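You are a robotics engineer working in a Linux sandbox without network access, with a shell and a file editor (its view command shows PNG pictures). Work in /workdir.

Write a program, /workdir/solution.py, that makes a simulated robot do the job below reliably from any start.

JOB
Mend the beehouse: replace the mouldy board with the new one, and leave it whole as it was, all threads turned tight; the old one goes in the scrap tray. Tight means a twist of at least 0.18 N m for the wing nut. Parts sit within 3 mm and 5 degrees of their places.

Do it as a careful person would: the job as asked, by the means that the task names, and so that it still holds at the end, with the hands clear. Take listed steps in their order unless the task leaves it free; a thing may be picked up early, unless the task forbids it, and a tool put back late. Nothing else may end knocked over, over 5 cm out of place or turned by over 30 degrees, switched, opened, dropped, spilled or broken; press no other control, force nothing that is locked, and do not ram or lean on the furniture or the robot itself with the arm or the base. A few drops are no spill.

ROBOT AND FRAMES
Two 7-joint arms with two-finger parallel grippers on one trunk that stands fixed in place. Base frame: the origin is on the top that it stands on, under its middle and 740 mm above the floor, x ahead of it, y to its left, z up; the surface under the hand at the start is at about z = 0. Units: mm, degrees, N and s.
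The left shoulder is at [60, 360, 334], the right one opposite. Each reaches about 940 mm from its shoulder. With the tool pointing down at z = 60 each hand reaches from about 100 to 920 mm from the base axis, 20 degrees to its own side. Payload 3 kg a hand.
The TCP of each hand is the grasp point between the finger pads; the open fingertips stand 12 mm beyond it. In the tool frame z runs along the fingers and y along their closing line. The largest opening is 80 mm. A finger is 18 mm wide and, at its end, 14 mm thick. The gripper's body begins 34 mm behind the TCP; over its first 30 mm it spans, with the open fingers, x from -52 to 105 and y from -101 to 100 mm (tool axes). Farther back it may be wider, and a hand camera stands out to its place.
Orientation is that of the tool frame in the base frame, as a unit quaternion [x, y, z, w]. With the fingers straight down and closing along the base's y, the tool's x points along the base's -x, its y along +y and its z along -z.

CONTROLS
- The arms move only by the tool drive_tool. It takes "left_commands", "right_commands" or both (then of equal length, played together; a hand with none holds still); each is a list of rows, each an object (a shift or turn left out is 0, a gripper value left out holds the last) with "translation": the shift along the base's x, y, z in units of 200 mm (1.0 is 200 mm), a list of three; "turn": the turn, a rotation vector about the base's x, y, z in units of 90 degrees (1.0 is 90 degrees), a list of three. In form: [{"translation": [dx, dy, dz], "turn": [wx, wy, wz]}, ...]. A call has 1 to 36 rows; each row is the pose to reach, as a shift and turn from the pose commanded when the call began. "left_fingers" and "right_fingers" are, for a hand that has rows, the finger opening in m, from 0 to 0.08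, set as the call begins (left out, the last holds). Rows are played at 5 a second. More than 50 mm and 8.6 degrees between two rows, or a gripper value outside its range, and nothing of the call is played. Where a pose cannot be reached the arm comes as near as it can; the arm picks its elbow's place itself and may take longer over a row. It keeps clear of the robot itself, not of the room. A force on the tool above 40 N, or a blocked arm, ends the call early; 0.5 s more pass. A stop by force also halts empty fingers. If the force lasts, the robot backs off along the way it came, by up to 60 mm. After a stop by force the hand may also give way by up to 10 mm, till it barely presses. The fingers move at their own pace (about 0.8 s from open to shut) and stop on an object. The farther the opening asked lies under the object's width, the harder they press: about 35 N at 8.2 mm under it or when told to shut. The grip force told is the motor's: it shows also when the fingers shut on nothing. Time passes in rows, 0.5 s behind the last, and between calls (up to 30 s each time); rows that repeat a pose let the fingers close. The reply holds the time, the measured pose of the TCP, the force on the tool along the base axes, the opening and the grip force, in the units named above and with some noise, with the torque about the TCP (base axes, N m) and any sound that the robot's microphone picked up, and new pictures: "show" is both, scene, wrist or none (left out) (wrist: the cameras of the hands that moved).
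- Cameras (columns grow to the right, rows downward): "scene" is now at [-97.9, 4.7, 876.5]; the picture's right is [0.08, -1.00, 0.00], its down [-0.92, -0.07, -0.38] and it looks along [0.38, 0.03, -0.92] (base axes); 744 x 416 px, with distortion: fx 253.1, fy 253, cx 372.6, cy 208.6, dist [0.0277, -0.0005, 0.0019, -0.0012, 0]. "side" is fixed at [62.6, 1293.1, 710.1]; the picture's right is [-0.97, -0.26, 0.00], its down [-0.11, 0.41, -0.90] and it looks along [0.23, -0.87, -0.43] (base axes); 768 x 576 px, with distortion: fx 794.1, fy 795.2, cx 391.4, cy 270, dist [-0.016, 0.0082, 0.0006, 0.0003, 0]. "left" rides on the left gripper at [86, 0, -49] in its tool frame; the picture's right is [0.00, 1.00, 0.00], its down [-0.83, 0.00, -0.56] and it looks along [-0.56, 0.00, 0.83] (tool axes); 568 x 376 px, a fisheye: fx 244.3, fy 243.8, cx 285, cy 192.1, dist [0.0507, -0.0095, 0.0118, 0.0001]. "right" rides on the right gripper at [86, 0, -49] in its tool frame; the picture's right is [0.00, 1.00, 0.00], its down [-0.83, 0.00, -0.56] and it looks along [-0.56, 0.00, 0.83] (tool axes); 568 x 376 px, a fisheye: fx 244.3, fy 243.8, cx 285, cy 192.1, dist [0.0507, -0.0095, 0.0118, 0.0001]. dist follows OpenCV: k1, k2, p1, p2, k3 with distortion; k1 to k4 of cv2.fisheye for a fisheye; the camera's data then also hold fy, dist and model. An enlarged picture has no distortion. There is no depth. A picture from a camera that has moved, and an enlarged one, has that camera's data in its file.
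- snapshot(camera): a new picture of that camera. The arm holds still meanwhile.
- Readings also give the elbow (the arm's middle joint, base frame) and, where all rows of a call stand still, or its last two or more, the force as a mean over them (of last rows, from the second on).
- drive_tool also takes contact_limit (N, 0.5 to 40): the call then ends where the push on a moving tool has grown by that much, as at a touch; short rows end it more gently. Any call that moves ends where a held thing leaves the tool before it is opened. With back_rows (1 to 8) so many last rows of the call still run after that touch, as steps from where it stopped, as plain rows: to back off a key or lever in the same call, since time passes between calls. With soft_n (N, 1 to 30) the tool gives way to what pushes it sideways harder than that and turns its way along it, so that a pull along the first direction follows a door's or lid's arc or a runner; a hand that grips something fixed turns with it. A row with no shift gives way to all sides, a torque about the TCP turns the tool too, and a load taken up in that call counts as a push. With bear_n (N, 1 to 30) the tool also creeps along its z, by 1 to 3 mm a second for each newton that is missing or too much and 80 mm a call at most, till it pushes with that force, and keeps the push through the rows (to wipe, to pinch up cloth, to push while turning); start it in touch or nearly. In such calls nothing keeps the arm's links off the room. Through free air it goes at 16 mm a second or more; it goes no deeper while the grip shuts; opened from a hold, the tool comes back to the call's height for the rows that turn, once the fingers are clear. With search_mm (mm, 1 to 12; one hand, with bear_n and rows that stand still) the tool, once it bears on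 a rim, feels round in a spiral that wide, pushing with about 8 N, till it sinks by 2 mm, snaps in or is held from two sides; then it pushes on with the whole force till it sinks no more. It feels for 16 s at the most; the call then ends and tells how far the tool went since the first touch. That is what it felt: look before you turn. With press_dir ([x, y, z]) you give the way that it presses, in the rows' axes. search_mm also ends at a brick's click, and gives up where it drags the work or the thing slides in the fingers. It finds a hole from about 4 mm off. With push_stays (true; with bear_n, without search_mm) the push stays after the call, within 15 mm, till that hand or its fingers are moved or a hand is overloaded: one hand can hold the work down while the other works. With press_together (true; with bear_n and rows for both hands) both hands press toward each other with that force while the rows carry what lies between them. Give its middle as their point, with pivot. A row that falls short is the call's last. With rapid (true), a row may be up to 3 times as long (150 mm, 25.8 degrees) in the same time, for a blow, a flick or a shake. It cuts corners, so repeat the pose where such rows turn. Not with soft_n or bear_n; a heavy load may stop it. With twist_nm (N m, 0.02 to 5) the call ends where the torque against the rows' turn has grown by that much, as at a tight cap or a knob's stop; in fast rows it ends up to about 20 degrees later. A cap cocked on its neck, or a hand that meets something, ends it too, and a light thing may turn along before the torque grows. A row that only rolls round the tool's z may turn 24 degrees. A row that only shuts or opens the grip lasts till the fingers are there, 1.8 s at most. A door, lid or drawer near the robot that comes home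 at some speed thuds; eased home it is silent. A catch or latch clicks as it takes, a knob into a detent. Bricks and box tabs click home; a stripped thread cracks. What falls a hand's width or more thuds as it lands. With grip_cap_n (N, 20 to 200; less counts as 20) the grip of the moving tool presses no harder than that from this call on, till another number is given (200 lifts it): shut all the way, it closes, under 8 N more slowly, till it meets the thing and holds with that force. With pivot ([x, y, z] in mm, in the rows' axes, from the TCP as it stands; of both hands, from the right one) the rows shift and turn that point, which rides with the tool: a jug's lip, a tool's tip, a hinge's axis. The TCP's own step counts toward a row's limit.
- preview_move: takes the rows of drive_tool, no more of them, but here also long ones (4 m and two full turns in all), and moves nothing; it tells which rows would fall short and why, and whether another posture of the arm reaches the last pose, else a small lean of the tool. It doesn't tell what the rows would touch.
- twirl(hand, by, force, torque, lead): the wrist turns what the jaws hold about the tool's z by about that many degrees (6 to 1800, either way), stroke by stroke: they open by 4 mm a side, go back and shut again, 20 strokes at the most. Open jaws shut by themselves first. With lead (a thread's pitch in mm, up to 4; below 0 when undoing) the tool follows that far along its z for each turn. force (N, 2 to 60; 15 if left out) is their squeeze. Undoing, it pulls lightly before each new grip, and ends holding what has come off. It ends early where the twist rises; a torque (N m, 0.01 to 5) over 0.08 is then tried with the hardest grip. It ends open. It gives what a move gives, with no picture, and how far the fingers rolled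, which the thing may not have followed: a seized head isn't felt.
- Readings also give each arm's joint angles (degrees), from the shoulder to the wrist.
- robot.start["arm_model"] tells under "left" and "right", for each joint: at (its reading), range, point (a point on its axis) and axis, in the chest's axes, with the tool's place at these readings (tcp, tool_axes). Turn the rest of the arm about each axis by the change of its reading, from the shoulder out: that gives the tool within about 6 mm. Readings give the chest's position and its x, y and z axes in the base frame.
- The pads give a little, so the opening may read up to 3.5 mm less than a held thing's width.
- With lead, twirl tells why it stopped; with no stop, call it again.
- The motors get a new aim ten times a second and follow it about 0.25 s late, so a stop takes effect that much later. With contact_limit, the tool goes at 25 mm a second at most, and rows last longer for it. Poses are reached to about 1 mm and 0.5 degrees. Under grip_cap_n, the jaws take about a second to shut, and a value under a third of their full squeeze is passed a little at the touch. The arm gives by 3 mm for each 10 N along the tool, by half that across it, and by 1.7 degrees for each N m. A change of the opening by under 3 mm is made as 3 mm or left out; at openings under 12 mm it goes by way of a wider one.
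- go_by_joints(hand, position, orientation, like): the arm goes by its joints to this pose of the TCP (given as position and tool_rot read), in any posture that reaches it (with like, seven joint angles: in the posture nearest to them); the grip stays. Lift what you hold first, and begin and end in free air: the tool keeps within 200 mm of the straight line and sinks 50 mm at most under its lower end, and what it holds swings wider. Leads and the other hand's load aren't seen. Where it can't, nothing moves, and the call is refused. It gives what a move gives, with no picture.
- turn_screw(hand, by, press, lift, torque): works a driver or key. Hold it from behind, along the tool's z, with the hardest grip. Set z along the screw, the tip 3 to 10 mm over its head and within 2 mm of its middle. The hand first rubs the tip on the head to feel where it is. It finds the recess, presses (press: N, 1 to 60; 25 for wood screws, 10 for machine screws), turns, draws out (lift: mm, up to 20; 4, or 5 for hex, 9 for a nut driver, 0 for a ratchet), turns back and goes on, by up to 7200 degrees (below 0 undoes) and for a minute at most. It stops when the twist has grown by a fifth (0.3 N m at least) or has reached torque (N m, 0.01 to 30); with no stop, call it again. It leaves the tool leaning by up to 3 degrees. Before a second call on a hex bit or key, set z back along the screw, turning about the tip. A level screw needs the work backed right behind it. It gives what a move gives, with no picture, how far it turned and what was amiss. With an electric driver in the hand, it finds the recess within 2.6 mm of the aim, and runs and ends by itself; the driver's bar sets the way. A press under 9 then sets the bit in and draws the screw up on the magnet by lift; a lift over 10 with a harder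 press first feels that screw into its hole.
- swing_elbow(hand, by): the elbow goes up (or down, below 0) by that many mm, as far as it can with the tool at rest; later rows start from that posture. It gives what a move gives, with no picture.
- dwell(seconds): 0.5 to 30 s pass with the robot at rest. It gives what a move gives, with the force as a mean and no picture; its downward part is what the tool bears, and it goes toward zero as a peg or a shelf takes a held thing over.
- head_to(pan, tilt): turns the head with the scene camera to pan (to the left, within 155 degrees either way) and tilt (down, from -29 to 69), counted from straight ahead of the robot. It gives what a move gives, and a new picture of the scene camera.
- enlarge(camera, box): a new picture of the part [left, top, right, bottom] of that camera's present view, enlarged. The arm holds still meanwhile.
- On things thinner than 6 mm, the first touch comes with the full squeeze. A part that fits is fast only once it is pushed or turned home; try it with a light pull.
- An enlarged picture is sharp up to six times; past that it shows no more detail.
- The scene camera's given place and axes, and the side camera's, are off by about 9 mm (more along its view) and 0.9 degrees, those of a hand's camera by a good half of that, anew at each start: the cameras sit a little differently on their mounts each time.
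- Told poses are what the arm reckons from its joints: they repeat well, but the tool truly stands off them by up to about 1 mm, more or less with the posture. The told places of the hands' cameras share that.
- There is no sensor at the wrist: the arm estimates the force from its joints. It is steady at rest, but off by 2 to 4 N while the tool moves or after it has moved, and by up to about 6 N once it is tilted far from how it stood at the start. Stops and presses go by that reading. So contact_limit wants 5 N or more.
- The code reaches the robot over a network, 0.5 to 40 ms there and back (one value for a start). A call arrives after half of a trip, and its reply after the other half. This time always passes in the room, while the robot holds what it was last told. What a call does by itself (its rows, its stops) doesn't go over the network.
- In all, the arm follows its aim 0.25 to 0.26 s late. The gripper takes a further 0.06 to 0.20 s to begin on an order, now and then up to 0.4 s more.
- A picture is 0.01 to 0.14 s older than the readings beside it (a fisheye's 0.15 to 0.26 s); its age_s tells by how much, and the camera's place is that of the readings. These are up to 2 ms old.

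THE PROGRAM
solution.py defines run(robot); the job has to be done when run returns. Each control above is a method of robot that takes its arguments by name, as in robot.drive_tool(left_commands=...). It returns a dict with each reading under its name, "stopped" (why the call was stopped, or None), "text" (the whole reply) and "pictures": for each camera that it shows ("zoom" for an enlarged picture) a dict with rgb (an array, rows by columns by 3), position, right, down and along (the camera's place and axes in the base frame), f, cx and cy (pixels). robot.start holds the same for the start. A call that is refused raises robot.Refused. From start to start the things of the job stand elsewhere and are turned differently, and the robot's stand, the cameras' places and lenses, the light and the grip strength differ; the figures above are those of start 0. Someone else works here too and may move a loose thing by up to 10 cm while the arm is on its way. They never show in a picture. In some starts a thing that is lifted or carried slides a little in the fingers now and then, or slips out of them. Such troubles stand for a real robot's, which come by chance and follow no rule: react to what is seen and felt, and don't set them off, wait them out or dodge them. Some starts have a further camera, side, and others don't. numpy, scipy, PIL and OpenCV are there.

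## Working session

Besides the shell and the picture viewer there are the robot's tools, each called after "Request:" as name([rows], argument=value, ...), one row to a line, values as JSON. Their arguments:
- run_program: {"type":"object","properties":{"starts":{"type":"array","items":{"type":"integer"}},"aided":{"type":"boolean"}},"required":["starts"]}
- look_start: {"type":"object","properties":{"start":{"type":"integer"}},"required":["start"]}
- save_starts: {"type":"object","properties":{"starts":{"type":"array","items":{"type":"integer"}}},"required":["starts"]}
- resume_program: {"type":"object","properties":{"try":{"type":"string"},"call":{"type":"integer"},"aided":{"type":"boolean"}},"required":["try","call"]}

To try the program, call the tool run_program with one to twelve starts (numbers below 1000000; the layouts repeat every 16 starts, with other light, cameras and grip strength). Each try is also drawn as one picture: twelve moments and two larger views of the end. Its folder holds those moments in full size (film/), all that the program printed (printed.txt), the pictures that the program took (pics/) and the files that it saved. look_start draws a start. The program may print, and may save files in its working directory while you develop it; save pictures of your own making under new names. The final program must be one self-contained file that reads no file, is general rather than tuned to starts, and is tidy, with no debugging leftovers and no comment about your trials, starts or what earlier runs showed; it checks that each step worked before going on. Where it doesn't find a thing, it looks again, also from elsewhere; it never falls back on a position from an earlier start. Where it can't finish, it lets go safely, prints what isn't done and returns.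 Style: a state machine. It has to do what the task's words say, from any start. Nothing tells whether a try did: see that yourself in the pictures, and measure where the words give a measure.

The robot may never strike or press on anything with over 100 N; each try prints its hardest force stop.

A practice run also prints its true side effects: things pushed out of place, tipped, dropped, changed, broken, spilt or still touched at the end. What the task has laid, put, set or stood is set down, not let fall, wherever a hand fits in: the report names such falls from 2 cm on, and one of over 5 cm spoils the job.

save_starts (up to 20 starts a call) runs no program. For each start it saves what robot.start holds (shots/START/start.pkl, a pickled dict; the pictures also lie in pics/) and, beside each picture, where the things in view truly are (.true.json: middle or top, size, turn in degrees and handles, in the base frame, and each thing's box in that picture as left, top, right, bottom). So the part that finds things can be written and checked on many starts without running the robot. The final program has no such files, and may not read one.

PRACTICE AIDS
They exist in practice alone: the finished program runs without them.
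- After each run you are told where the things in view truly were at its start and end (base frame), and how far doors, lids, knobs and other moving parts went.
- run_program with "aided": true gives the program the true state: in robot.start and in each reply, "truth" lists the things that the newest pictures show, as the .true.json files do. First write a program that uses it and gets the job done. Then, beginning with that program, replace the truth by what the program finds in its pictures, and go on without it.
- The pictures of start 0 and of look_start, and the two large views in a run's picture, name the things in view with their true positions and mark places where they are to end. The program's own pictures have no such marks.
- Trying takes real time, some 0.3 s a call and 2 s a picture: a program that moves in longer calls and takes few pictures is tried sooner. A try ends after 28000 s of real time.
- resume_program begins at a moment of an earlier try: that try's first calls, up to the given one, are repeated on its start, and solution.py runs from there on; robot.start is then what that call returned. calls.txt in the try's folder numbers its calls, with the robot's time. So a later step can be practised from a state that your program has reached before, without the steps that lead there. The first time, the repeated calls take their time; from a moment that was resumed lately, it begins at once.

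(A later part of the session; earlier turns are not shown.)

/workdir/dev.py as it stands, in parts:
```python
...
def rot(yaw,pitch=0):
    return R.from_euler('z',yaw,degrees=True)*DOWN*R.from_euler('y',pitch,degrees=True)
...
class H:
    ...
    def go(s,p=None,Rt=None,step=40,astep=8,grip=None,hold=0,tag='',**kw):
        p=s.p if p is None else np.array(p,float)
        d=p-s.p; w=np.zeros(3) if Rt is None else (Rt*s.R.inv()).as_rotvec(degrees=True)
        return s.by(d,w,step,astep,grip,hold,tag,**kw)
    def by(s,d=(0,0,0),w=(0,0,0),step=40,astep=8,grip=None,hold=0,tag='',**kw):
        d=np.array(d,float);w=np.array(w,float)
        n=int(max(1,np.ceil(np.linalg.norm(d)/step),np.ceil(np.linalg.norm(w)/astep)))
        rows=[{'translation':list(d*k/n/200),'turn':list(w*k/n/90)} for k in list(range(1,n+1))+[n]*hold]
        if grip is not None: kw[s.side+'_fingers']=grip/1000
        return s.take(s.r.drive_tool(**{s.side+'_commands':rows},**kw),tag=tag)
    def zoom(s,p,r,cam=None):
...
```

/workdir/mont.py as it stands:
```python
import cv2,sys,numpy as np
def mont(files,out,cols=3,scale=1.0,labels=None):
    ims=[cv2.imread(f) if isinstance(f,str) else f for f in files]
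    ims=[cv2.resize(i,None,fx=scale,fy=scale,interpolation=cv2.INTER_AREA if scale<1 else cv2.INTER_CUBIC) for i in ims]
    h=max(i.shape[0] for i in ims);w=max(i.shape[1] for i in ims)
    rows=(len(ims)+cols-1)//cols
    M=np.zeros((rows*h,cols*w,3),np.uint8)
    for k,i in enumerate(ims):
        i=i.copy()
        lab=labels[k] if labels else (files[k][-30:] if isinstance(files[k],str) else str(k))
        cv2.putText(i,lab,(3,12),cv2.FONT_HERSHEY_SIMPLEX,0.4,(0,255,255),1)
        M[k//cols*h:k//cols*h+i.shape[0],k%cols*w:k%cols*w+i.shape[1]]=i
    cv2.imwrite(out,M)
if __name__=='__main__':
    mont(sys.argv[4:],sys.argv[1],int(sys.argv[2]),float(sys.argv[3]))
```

View /workdir/v/a.png

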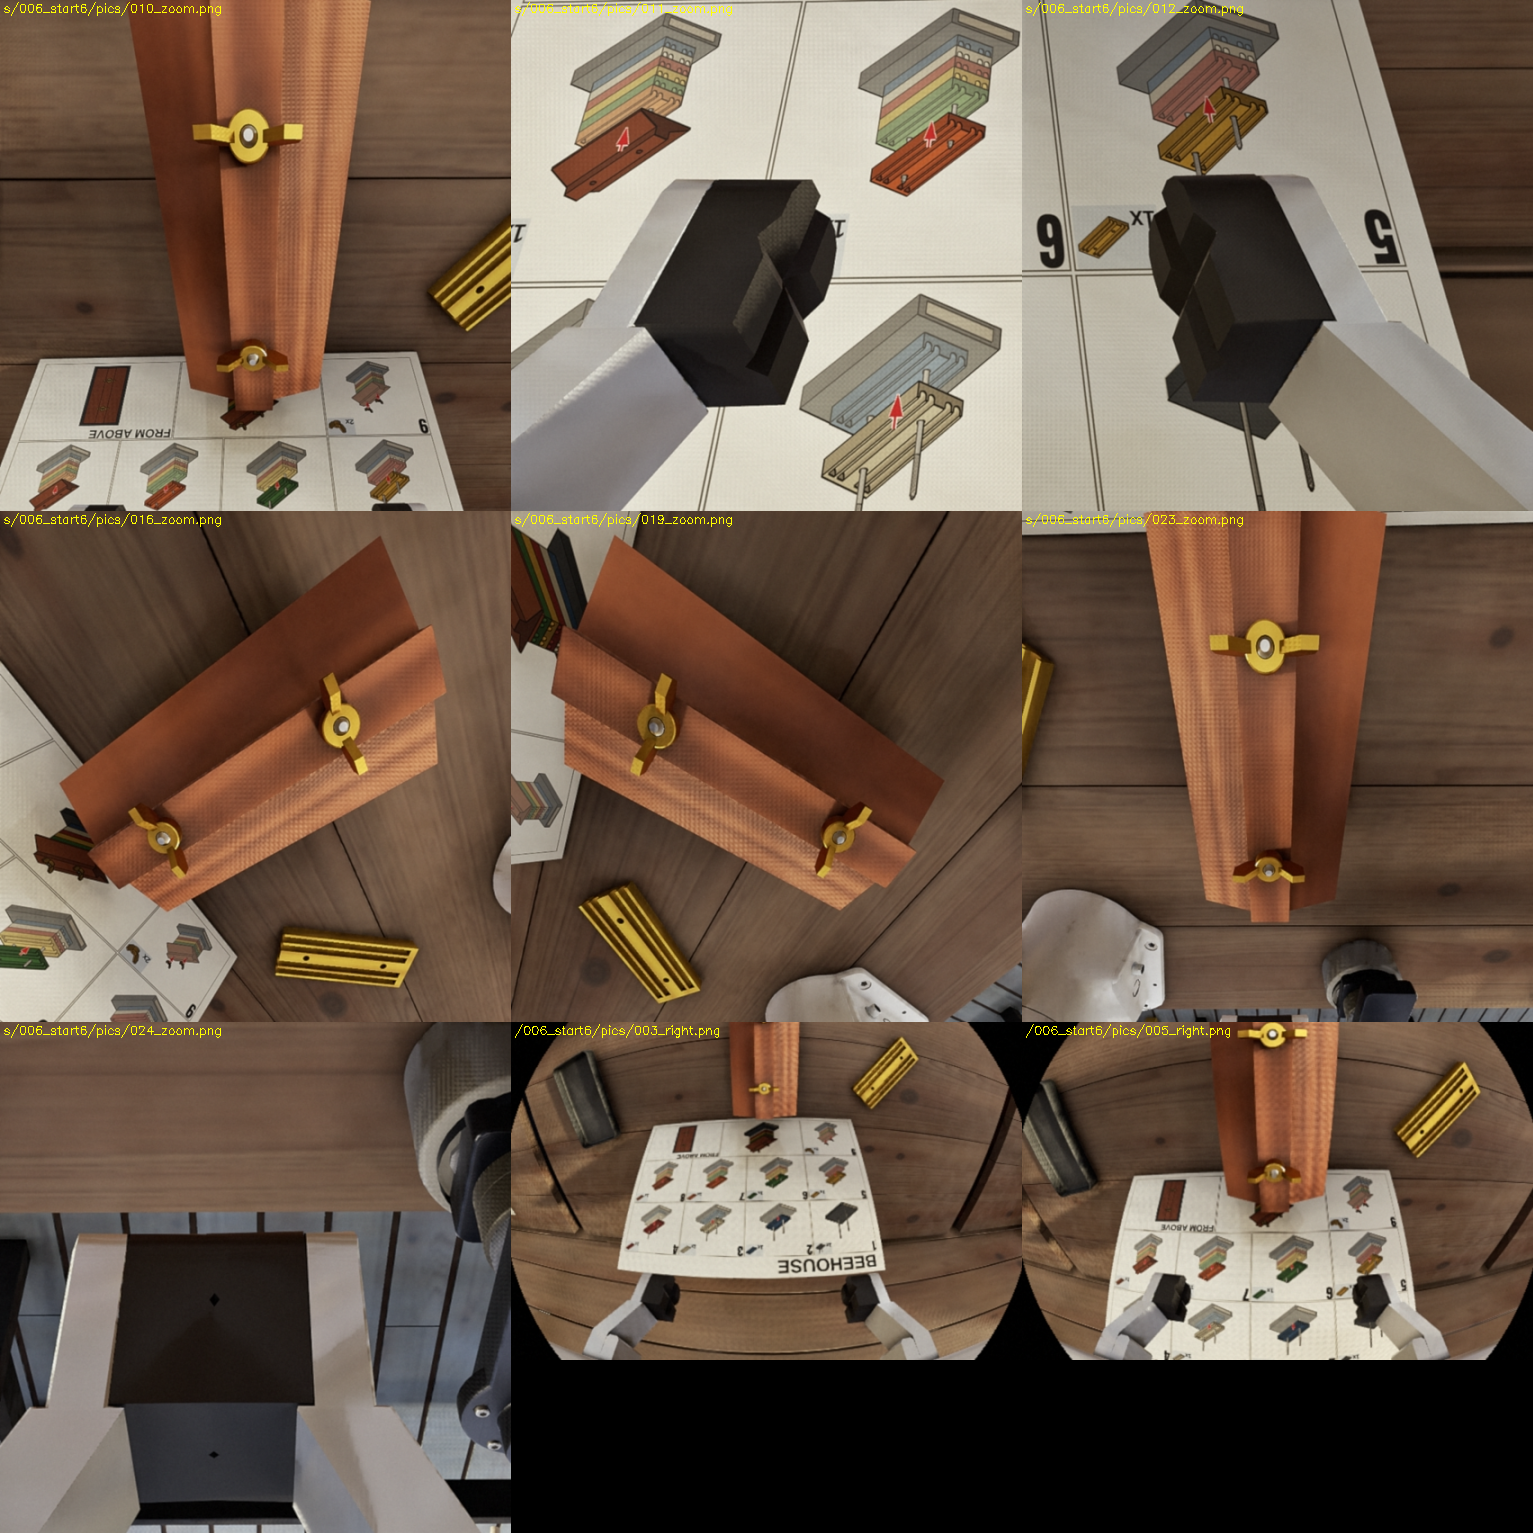

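```bash
cd /workdir; cat > solution.py <<'E'
import sys; sys.path.insert(0,'/workdir')
from dev import *
import re
LAY={0:((208,-84,-75),(267,373,-178)),1:((295,-125,-122),(359,345,76)),2:((204,-145,-94),(319,343,-78)),3:((278,-190,-58),(279,360,136)),4:((211,-167,-107),(218,496,-48)),5:((257,-72,-75),(354,325,56)),6:((329,-289,-81),(298,359,52)),7:((318,-216,-74),(271,435,126)),8:((229,-183,-113),(409,387,143)),9:((383,-301,-52),(104,195,92)),10:((334,-250,-119),(228,275,131)),11:((309,-180,-67),(357,373,-75)),12:((198,-141,-80),(267,589,-16)),13:((339,-151,-99),(331,385,-166)),14:((230,-160,-105),(289,402,-61)),15:((437,-149,-104),(299,446,1))}
def run(robot):
    f=open('log.txt','w')
    L=H(robot,'left'); A=H(robot,'right')
    L.go([300,700,400]); A.go([330,0,260],rot(0))
    def pv(h,p,yaw,pitch=0):
        rows=[]
        for q,Rr in ((np.array([p[0],p[1],240]),rot(yaw,pitch)),(np.array(p),rot(yaw,pitch))):
            w=(Rr*h.R.inv()).as_rotvec(degrees=True)
            if abs(yaw)>170 and w[2]*yaw<0: w=w*(1-360/np.linalg.norm(w))
            rows.append({'translation':list((q-h.p)/200),'turn':list(w/90)})
        t=robot.preview_move(**{h.side+'_commands':rows})['text']
        if 'every row' in t: return 'ok'
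        return re.sub(r'\w+ hand would fall short: |the arm would |degrees|about the base axes','',t)[:150]
    t0=time.time()
    for k,(tr,b) in LAY.items():
        ax=(tr[2]+90+90)%180-90
        print(k,'tray r=%d'%np.hypot(tr[0]-60,tr[1]+360),[pv(A,[tr[0],tr[1],18],y) for y in (ax,ax+180)],file=f)
    print(time.time()-t0,file=f)
    for k,(tr,b) in LAY.items():
        ax=(b[2]+90+90)%180-90
        print(k,'board R r=%d'%np.hypot(b[0]-60,b[1]+360),[pv(A,[b[0],b[1],14],y) for y in (ax,ax+180)],file=f)
    A.go([330,-300,400]); L.go([400,400,260])
    for k,(tr,b) in LAY.items():
        ax=(b[2]+90+90)%180-90
        print(k,'board L r=%d'%np.hypot(b[0]-60,b[1]-360),[pv(L,[b[0],b[1],14],y) for y in (ax,ax+180 if ax<0 else ax-180)],file=f)
    print(time.time()-t0,file=f)
E
```

```text
(no output)
```

Request:
run_program(starts=[0])

```text
start 0: the program ran to its end; ended at 12 s after 100 calls; force stops 0; side effects: none; picture: runs/007_start0/film.png
truly, at the start (base frame, mm): blue nest board middle [285.0, 170.0, 30.0], turned -90.0 degrees; white nest board middle [285.0, 170.0, 46.0], turned -90.0 degrees; red nest board middle [285.0, 170.0, 62.0], turned -90.0 degrees; new board middle [267.0, 373.0, 8.0], turned -178.0 degrees; green nest board middle [285.0, 170.0, 94.0], turned -90.0 degrees; orange nest board middle [285.0, 170.0, 110.0], turned -90.0 degrees; nest roof middle [285.0, 170.0, 133.0], turned -90.0 degrees; wing nut middle [240.0, 170.0, 158.0], turned -90.0 degrees; wing nut middle [330.0, 170.0, 158.0], turned -90.0 degrees; mouldy board middle [285.0, 170.0, 78.0], turned -90.0 degrees; scrap tray top [208.0, -84.0, 4.0], turned -75.0 degrees; leaflet middle [600.0, 98.0, 133.0], turned -88.0 degrees
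truly, at the end (base frame, mm): blue nest board middle [285.0, 170.0, 30.0], turned -90.0 degrees; white nest board middle [285.0, 170.0, 46.0], turned -90.0 degrees; red nest board middle [285.0, 170.0, 62.0], turned -90.0 degrees; new board middle [267.0, 373.0, 8.0], turned -178.0 degrees; green nest board middle [285.0, 170.0, 94.0], turned -90.0 degrees; orange nest board middle [285.0, 170.0, 110.0], turned -90.0 degrees; nest roof middle [285.0, 170.0, 133.0], turned -90.0 degrees; wing nut middle [240.0, 170.0, 158.0], turned -90.0 degrees; wing nut middle [330.0, 170.0, 158.0], turned -90.0 degrees; mouldy board middle [285.0, 170.0, 78.0], turned -90.0 degrees; scrap tray top [208.0, -84.0, 4.0], turned -75.0 degrees; slate foot middle [285.0, 170.0, 81.0], turned -90.0 degrees; leaflet middle [600.0, 98.0, 133.0], turned -88.0 degrees
 2.4 l [300.1 700.  399.5] [-0.11 -0.   -0.11] F [0.8, 0.0, -0.8] T [-0.07, -0.05, 0.07] gap 80.0 0.1 q [-33. -27. -19. 134.  -9.  72. -47.] | 
 4.1 r [329.4   0.3 260.2] [-0.   -0.11  0.11] F [-0.2, 0.3, 2.0] T [0.0, 0.06, 0.07] gap 80.0 0.1 q [ 43. -11.  10. 143.   3.  48.  51.] | 
 8.1 r [ 329.8 -300.6  400. ] [ 0.11 -0.    0.34] F [-0.4, 0.5, -0.3] T [0.06, -0.04, -0.02] gap 80.0 0.1 q [ 29. -55. -12. 153. -10.  82.  23.] | 
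 11.2 l [399.8 400.5 260.1] [-0.11 -0.   -0.11] F [2.4, -1.2, 1.1] T [0.11, 0.26, -0.01] gap 80.0 0.1 q [-16. -32.  10. 161.   7.  51. -12.] |
```

```bash
cd /workdir; cat runs/007_start0/log.txt | sed -e 's/no clear posture reaches the last pose from here/NOPOST/g; s/it does with the tool turned by/turn/g; s/short by//g; s/row \([12]\) (row [12]: /r\1 /g'
```

```text
0 tray r=313 ['ok', 'ok']
1 tray r=332 ['ok', 'ok']
2 tray r=258 ['ok', 'ok']
3 tray r=276 ['ok', "r2 meet the robot's body;  129.0 mm and 0.0 ; another posture of the arm reaches the last pose)"]
4 tray r=245 ['r2 joint 2, 4 at its end (1 is at the shoulder);  174.0 mm and 0.0 ; another posture of the arm reaches the last pose)', 'r2 joint 2, 4 at its end (1 is at the shoulder);  178.0 mm and 0.0 ; another posture of the arm reaches the last pose)']
5 tray r=348 ['ok', 'ok']
6 tray r=278 ['ok', 'r2 joint 4 at its end (1 is at the shoulder);  50.0 mm and 0.0 ; another posture of the arm reaches the last pose)']
7 tray r=295 ['ok', 'ok']
8 tray r=244 ['r2 joint 2, 4 at its end (1 is at the shoulder);  174.0 mm and 0.0 ; another posture of the arm reaches the last pose)', 'r2 joint 2, 4 at its end (1 is at the shoulder);  178.0 mm and 0.0 ; another posture of the arm reaches the last pose)']
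9 tray r=328 ['ok', 'ok']
10 tray r=295 ['ok', 'ok']
11 tray r=307 ['ok', 'ok']
12 tray r=258 ['ok', 'ok']
13 tray r=348 ['ok', 'ok']
14 tray r=262 ['ok', 'ok']
15 tray r=432 ['ok', 'ok']
13.247283935546875
0 board R r=761 ['row 1, 2 (row 1: meet the other arm;  97.0 mm and 23.0 ; another posture of the arm reaches the last pose)', 'r2 meet the other arm;  226.0 mm and 0.0 ; another posture of the arm reaches the last pose)']
1 board R r=765 ['ok', 'ok']
2 board R r=749 ['ok', 'ok']
3 board R r=752 ['r2 meet the other arm;  203.0 mm and 0.0 ; another posture of the arm reaches the last pose)', 'r2 meet the other arm;  192.0 mm and 0.0 ; another posture of the arm reaches the last pose)']
4 board R r=870 ['row 1, 2 (row 1: meet the other arm;  198.0 mm and 16.0 ; NOPOST)', 'row 1, 2 (row 1: meet the other arm;  131.0 mm and 57.0 ; NOPOST)']
5 board R r=745 ['ok', 'ok']
6 board R r=757 ['r2 meet the other arm;  208.0 mm and 0.0 ; another posture of the arm reaches the last pose)', 'ok']
7 board R r=822 ['row 1, 2 (row 1: the arm is stretched;  28.0 mm and 2.0 ; NOPOST)', 'row 1, 2 (row 1: the arm is stretched;  26.0 mm and 12.0 ; NOPOST)']
8 board R r=824 ['row 1, 2 (row 1: the arm is stretched;  28.0 mm and 4.0 ; NOPOST)', 'row 1, 2 (row 1: the arm is stretched;  26.0 mm and 15.0 ; NOPOST)']
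9 board R r=556 ['row 1, 2 (row 1: meet the other arm;  81.0 mm and 0.0 ; NOPOST; turn [30.', 'row 1, 2 (row 1: meet the other arm;  53.0 mm and 32.0 ; NOPOST; turn [30']
10 board R r=656 ['row 1, 2 (row 1: meet the other arm;  11.0 mm and 1.0 ; NOPOST; turn [1.0', 'row 1, 2 (row 1: meet the other arm;  16.0 mm and 13.0 ; NOPOST; turn [11']
11 board R r=790 ['ok', 'ok']
12 board R r=971 ['row 1, 2 (row 1: the arm is stretched;  186.0 mm and 24.0 ; NOPOST)', 'row 1, 2 (row 1: the arm is stretched;  185.0 mm and 79.0 ; NOPOST)']
13 board R r=792 ['row 1, 2 (row 1: joint 7 at its end (1 is at the shoulder);  28.0 mm and 6.0 ; another posture of the arm reaches the last pose)', 'ok']
14 board R r=795 ['r2 meet the other arm;  209.0 mm and 0.0 ; another posture of the arm reaches the last pose)', 'r2 meet the other arm;  203.0 mm and 0.0 ; another posture of the arm reaches the last pose)']
15 board R r=840 ['row 1, 2 (row 1: meet the other arm;  94.0 mm and 19.0 ; NOPOST)', 'row 1, 2 (row 1: the arm is stretched;  46.0 mm and 9.0 ; NOPOST)']
0 board L r=207 ['row 1, 2 (row 1: joint 2, 4 at its end (1 is at the shoulder);  17.0 mm and 10.0 ; another posture of the arm reaches the last pose)', 'row 1, 2 (row 1: joint 4, 7 at its end (1 is at the shoulder);  22.0 mm and 14.0 ; another posture of the arm reaches the last pose)']
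1 board L r=299 ['ok', "row 1, 2 (row 1: meet the robot's body;  3.0 mm and 8.0 ; another posture of the arm reaches the last pose)"]
2 board L r=259 ["r2 meet the robot's body;  179.0 mm and 0.0 ; another posture of the arm reaches the last pose)", "r2 meet the robot's body;  181.0 mm and 0.0 ; another posture of the arm reaches the last pose)"]
3 board L r=219 ['row 1, 2 (row 1: joint 2, 4 at its end (1 is at the shoulder);  5.0 mm and 1.0 ; another posture of the arm reaches the last pose)', "row 1, 2 (row 1: meet the robot's body;  7.0 mm and 7.0 ; another posture of the arm reaches the last pose)"]
4 board L r=208 ['row 1, 2 (row 1: joint 2, 4 at its end (1 is at the shoulder);  30.0 mm and 6.0 ; another posture of the arm reaches the last pose)', 'row 1, 2 (row 1: joint 2, 4 at its end (1 is at the shoulder);  29.0 mm and 19.0 ; another posture of the arm reaches the last pose)']
5 board L r=296 ['ok', 'ok']
6 board L r=238 ["r2 meet the robot's body;  210.0 mm and 0.0 ; another posture of the arm reaches the last pose)", "row 1, 2 (row 1: meet the robot's body;  3.0 mm and 3.0 ; another posture of the arm reaches the last pose)"]
7 board L r=223 ['r2 joint 2, 4 at its end (1 is at the shoulder);  225.0 mm and 0.0 ; another posture of the arm reaches the last pose)', 'r2 joint 2, 4 at its end (1 is at the shoulder);  225.0 mm and 0.0 ; another posture of the arm reaches the last pose)']
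8 board L r=350 ['ok', 'ok']
9 board L r=170 ["row 1, 2 (row 1: meet the robot's body;  211.0 mm and 1.0 ; NOPOST; turn ", 'row 1, 2 (row 1: joint 2, 4 at its end (1 is at the shoulder);  202.0 mm and 99.0 ; NOPOST; it does ']
10 board L r=188 ["row 1, 2 (row 1: meet the robot's body;  63.0 mm and 12.0 ; NOPOST; turn ", "row 1, 2 (row 1: meet the robot's body;  63.0 mm and 41.0 ; NOPOST; turn "]
11 board L r=297 ['ok', 'ok']
12 board L r=308 ['ok', 'ok']
13 board L r=272 ['ok', 'ok']
14 board L r=232 ["r2 meet the robot's body;  216.0 mm and 0.0 ; another posture of the arm reaches the last pose)", "r2 meet the robot's body;  216.0 mm and 0.0 ; another posture of the arm reaches the last pose)"]
15 board L r=254 ['r2 joint 2, 4 at its end (1 is at the shoulder);  136.0 mm and 0.0 ; another posture of the arm reaches the last pose)', 'r2 joint 2, 4 at its end (1 is at the shoulder);  136.0 mm and 0.0 ; another posture of the arm reaches the last pose)']
52.07533884048462
```

```bash
cd /workdir; python3 - <<'E'
import pickle,numpy as np,json,cv2
from scipy.spatial.transform import Rotation as R
np.set_printoptions(precision=2,suppress=True,linewidth=160)
ims=[]
for s in range(16):
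    d=pickle.load(open(f'shots/{s}/start.pkl','rb'))
    out=[]
    for h in('left','right'):
        p=d['pictures'][h]; Rt=R.from_quat(d[h+'_tool_rot'])
        A=np.stack([p['right'],p['down'],p['along']],1)
        out+=[Rt.inv().apply(p['position']-d[h+'_position']),(Rt.inv()*R.from_matrix(A)).as_euler('zyx',degrees=True),p['f'],p['cx'],p['cy'],p['rgb'].shape[:2]]
    print(s,*out)
    ims.append(cv2.cvtColor(d['pictures']['right']['rgb'][-160:],cv2.COLOR_RGB2BGR))
from mont import mont
mont(ims,'v/a.png',3,0.9)
E
```

```text
0 [ 85.2   -0.67 -48.7 ] [ 89.87 -34.32  -0.15] 244.3 285.0 192.1 (376, 568) [ 86.2  -1.1 -48.8] [ 89.88 -34.29  -0.04] 244.3 285.0 192.1 (376, 568)
1 [ 84.9  -0.1 -49.1] [ 90.   -34.15  -0.04] 244.3 285.0 192.1 (376, 568) [ 85.1  -0.9 -48.8] [ 89.99 -34.16  -0.03] 244.3 285.0 192.1 (376, 568)
2 [ 86.6   -0.7  -48.97] [ 89.9  -34.27  -0.04] 244.3 285.0 192.1 (376, 568) [ 87.2   0.  -48.6] [ 89.94 -34.29  -0.  ] 244.3 285.0 192.1 (376, 568)
3 [ 85.7    0.83 -49.  ] [ 89.9  -34.27  -0.14] 244.3 285.0 192.1 (376, 568) [ 84.9    0.4  -48.87] [ 89.98 -34.2   -0.07] 244.3 285.0 192.1 (376, 568)
4 [ 86.7   0.5 -48.9] [ 90.06 -34.22   0.06] 244.3 285.0 192.1 (376, 568) [ 85.6   1.1 -48.5] [ 90.03 -34.24   0.04] 244.3 285.0 192.1 (376, 568)
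5 [ 86.7   -0.33 -48.67] [ 90.01 -34.04   0.02] 244.3 285.0 192.1 (376, 568) [ 86.8   0.4 -48.7] [ 90.05 -34.07   0.03] 244.3 285.0 192.1 (376, 568)
6 [ 86.1   0.6 -48.9] [ 90.09 -34.14   0.06] 244.3 285.0 192.1 (376, 568) [ 85.3    0.6  -48.77] [ 90.13 -34.16   0.1 ] 244.3 285.0 192.1 (376, 568)
7 [ 86.1   -0.75 -48.8 ] [ 89.92 -34.1   -0.02] 244.3 285.0 192.1 (376, 568) [ 86.7  -0.9 -48.8] [ 89.95 -34.13  -0.01] 244.3 285.0 192.1 (376, 568)
8 [ 86.3   0.4 -49. ] [ 90.02 -34.2   -0.01] 244.3 285.0 192.1 (376, 568) [ 85.8   0.8 -48.9] [ 90.01 -34.18  -0.02] 244.3 285.0 192.1 (376, 568)
9 [ 86.9   -0.15 -49.2 ] [ 90.08 -34.23   0.12] 244.3 285.0 192.1 (376, 568) [ 87.    0.6 -48.4] [ 89.95 -34.26   0.06] 244.3 285.0 192.1 (376, 568)
10 [ 86.9  -0.1 -49. ] [ 89.92 -34.15  -0.04] 244.3 285.0 192.1 (376, 568) [ 86.9   0.6 -48.6] [ 89.91 -34.13  -0.02] 244.3 285.0 192.1 (376, 568)
11 [ 85.5  -0.6 -49.2] [ 89.98 -34.28   0.04] 244.3 285.0 192.1 (376, 568) [ 86.2   -1.23 -48.6 ] [ 90.02 -34.31   0.07] 244.3 285.0 192.1 (376, 568)
12 [ 86.1   0.3 -48.9] [ 89.97 -34.21   0.04] 244.3 285.0 192.1 (376, 568) [ 85.6    0.83 -48.6 ] [ 89.92 -34.24  -0.01] 244.3 285.0 192.1 (376, 568)
13 [ 85.3   0.5 -48.7] [ 89.98 -34.31   0.02] 244.3 285.0 192.1 (376, 568) [ 85.2  -0.1 -48.6] [ 89.95 -34.28   0.02] 244.3 285.0 192.1 (376, 568)
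14 [ 85.8  -1.  -49.1] [ 89.98 -34.34   0.05] 244.3 285.0 192.1 (376, 568) [ 86.5  -1.3 -48.6] [ 89.99 -34.35   0.06] 244.3 285.0 192.1 (376, 568)
15 [ 85.9   0.8 -48.8] [ 90.03 -34.16  -0.01] 244.3 285.0 192.1 (376, 568) [ 84.9   0.4 -48.6] [ 89.96 -34.16  -0.03] 244.3 285.0 192.1 (376, 568)
```

View /workdir/v/a.png

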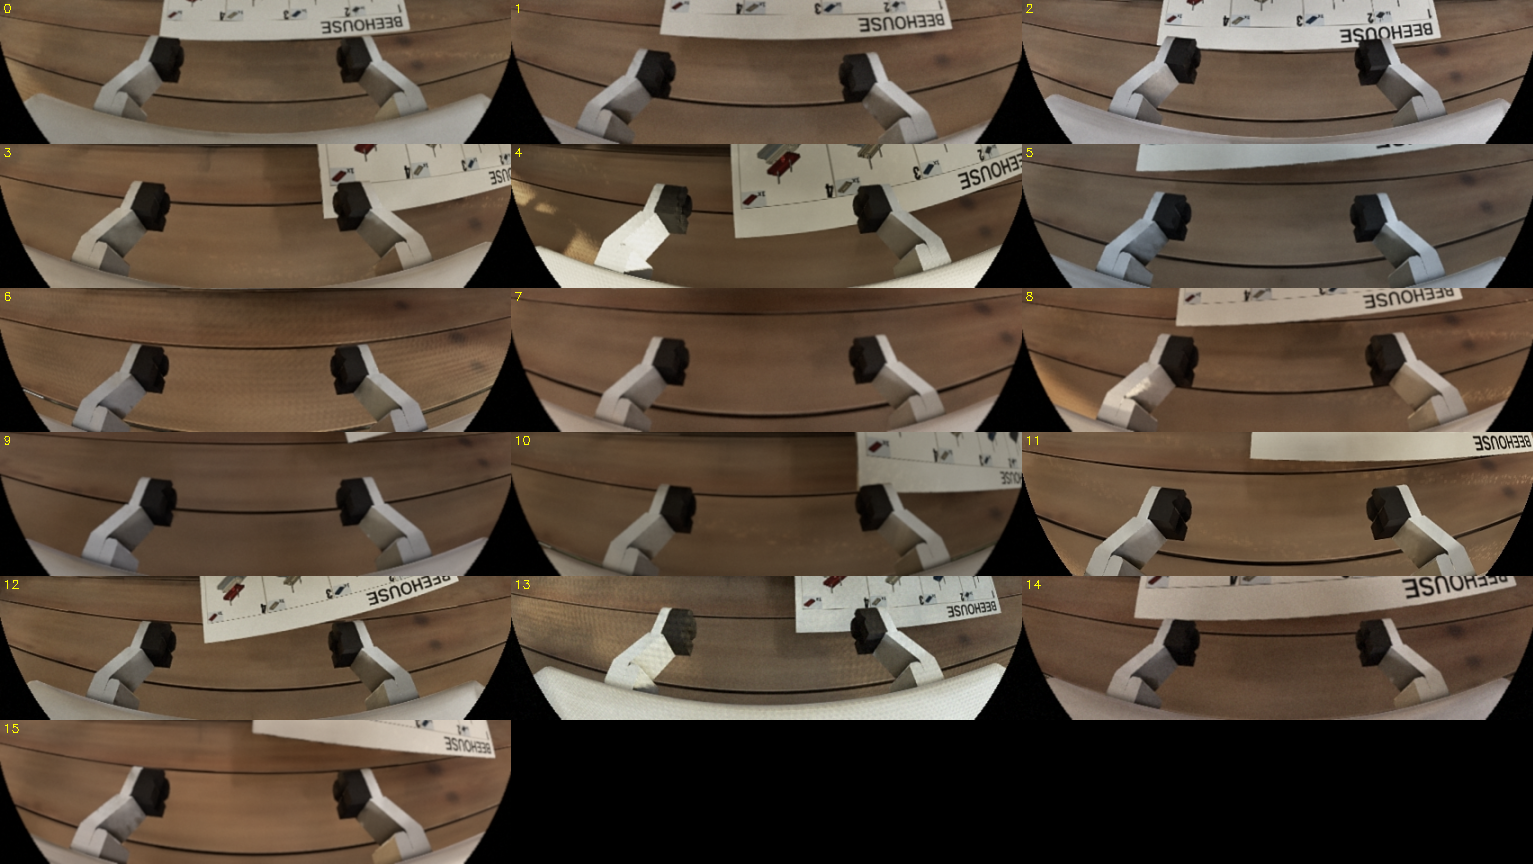

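```bash
cd /workdir; cat > solution.py <<'E'
import sys; sys.path.insert(0,'/workdir')
from dev import *
def run(robot):
    f=open('log.txt','w'); data=[]
    L=H(robot,'left'); A=H(robot,'right')
    c=np.array([t for t in robot.start['truth'] if t['name']=='nest roof'][0]['centre'])*[1,1,0]
    def keep(tag,h,o):
        for k,p in o['pictures'].items():
            data.append(dict(tag=tag,side=h.side,pic=p,p=h.p,R=h.R.as_quat(),gap=h.o[h.side+'_finger_gap'],q=h.q,truth=o.get('truth')))
            Am=np.stack([p['right'],p['down'],p['along']],1)
            print(tag,h.side,h.p,h.R.inv().apply(p['position']-h.p),(h.R.inv()*R.from_matrix(Am)).as_euler('zyx',degrees=True),[k for k in o.keys()][:6],file=f)
    L.go([300,700,400],hold=2)
    keep('fingers',L,robot.enlarge(camera='left',box=[90,230,480,376]))
    A.go([250,0,430],rot(0),hold=2); keep('survey',A,robot.snapshot(camera='right'))
    keep('survey',A,robot.enlarge(camera='right',box=[100,0,468,250]))
    A.go([330,-200,300],rot(0,20),hold=2); keep('fingers',A,robot.snapshot(camera='right'))
    keep('fingers',A,robot.enlarge(camera='right',box=[90,230,480,376]))
    keep('fingers',A,robot.enlarge(camera='right',box=[85,235,225,375]))
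    keep('fingers',A,robot.enlarge(camera='right',box=[345,235,485,375]))
    A.by(grip=30,hold=5)
    keep('fingers',A,robot.enlarge(camera='right',box=[165,220,405,376]))
    A.by(grip=0,hold=5)
    keep('fingers',A,robot.enlarge(camera='right',box=[215,235,355,375]))
    for yaw,off,z in((0,[-20,0,230],0),(60,[10,20,280],0),(120,[-10,20,280],0),(180,[20,0,230],0),(90,[0,-40,200],0)):
        A.go(c+off,rot(yaw),hold=3,grip=80)
        keep('house',A,robot.snapshot(camera='right'))
        keep('house',A,robot.enlarge(camera='right',box=[150,20,420,290]))
    pickle.dump((c,data),open('data.pkl','wb'))
    print('\n'*40)
E
```

```text
(no output)
```

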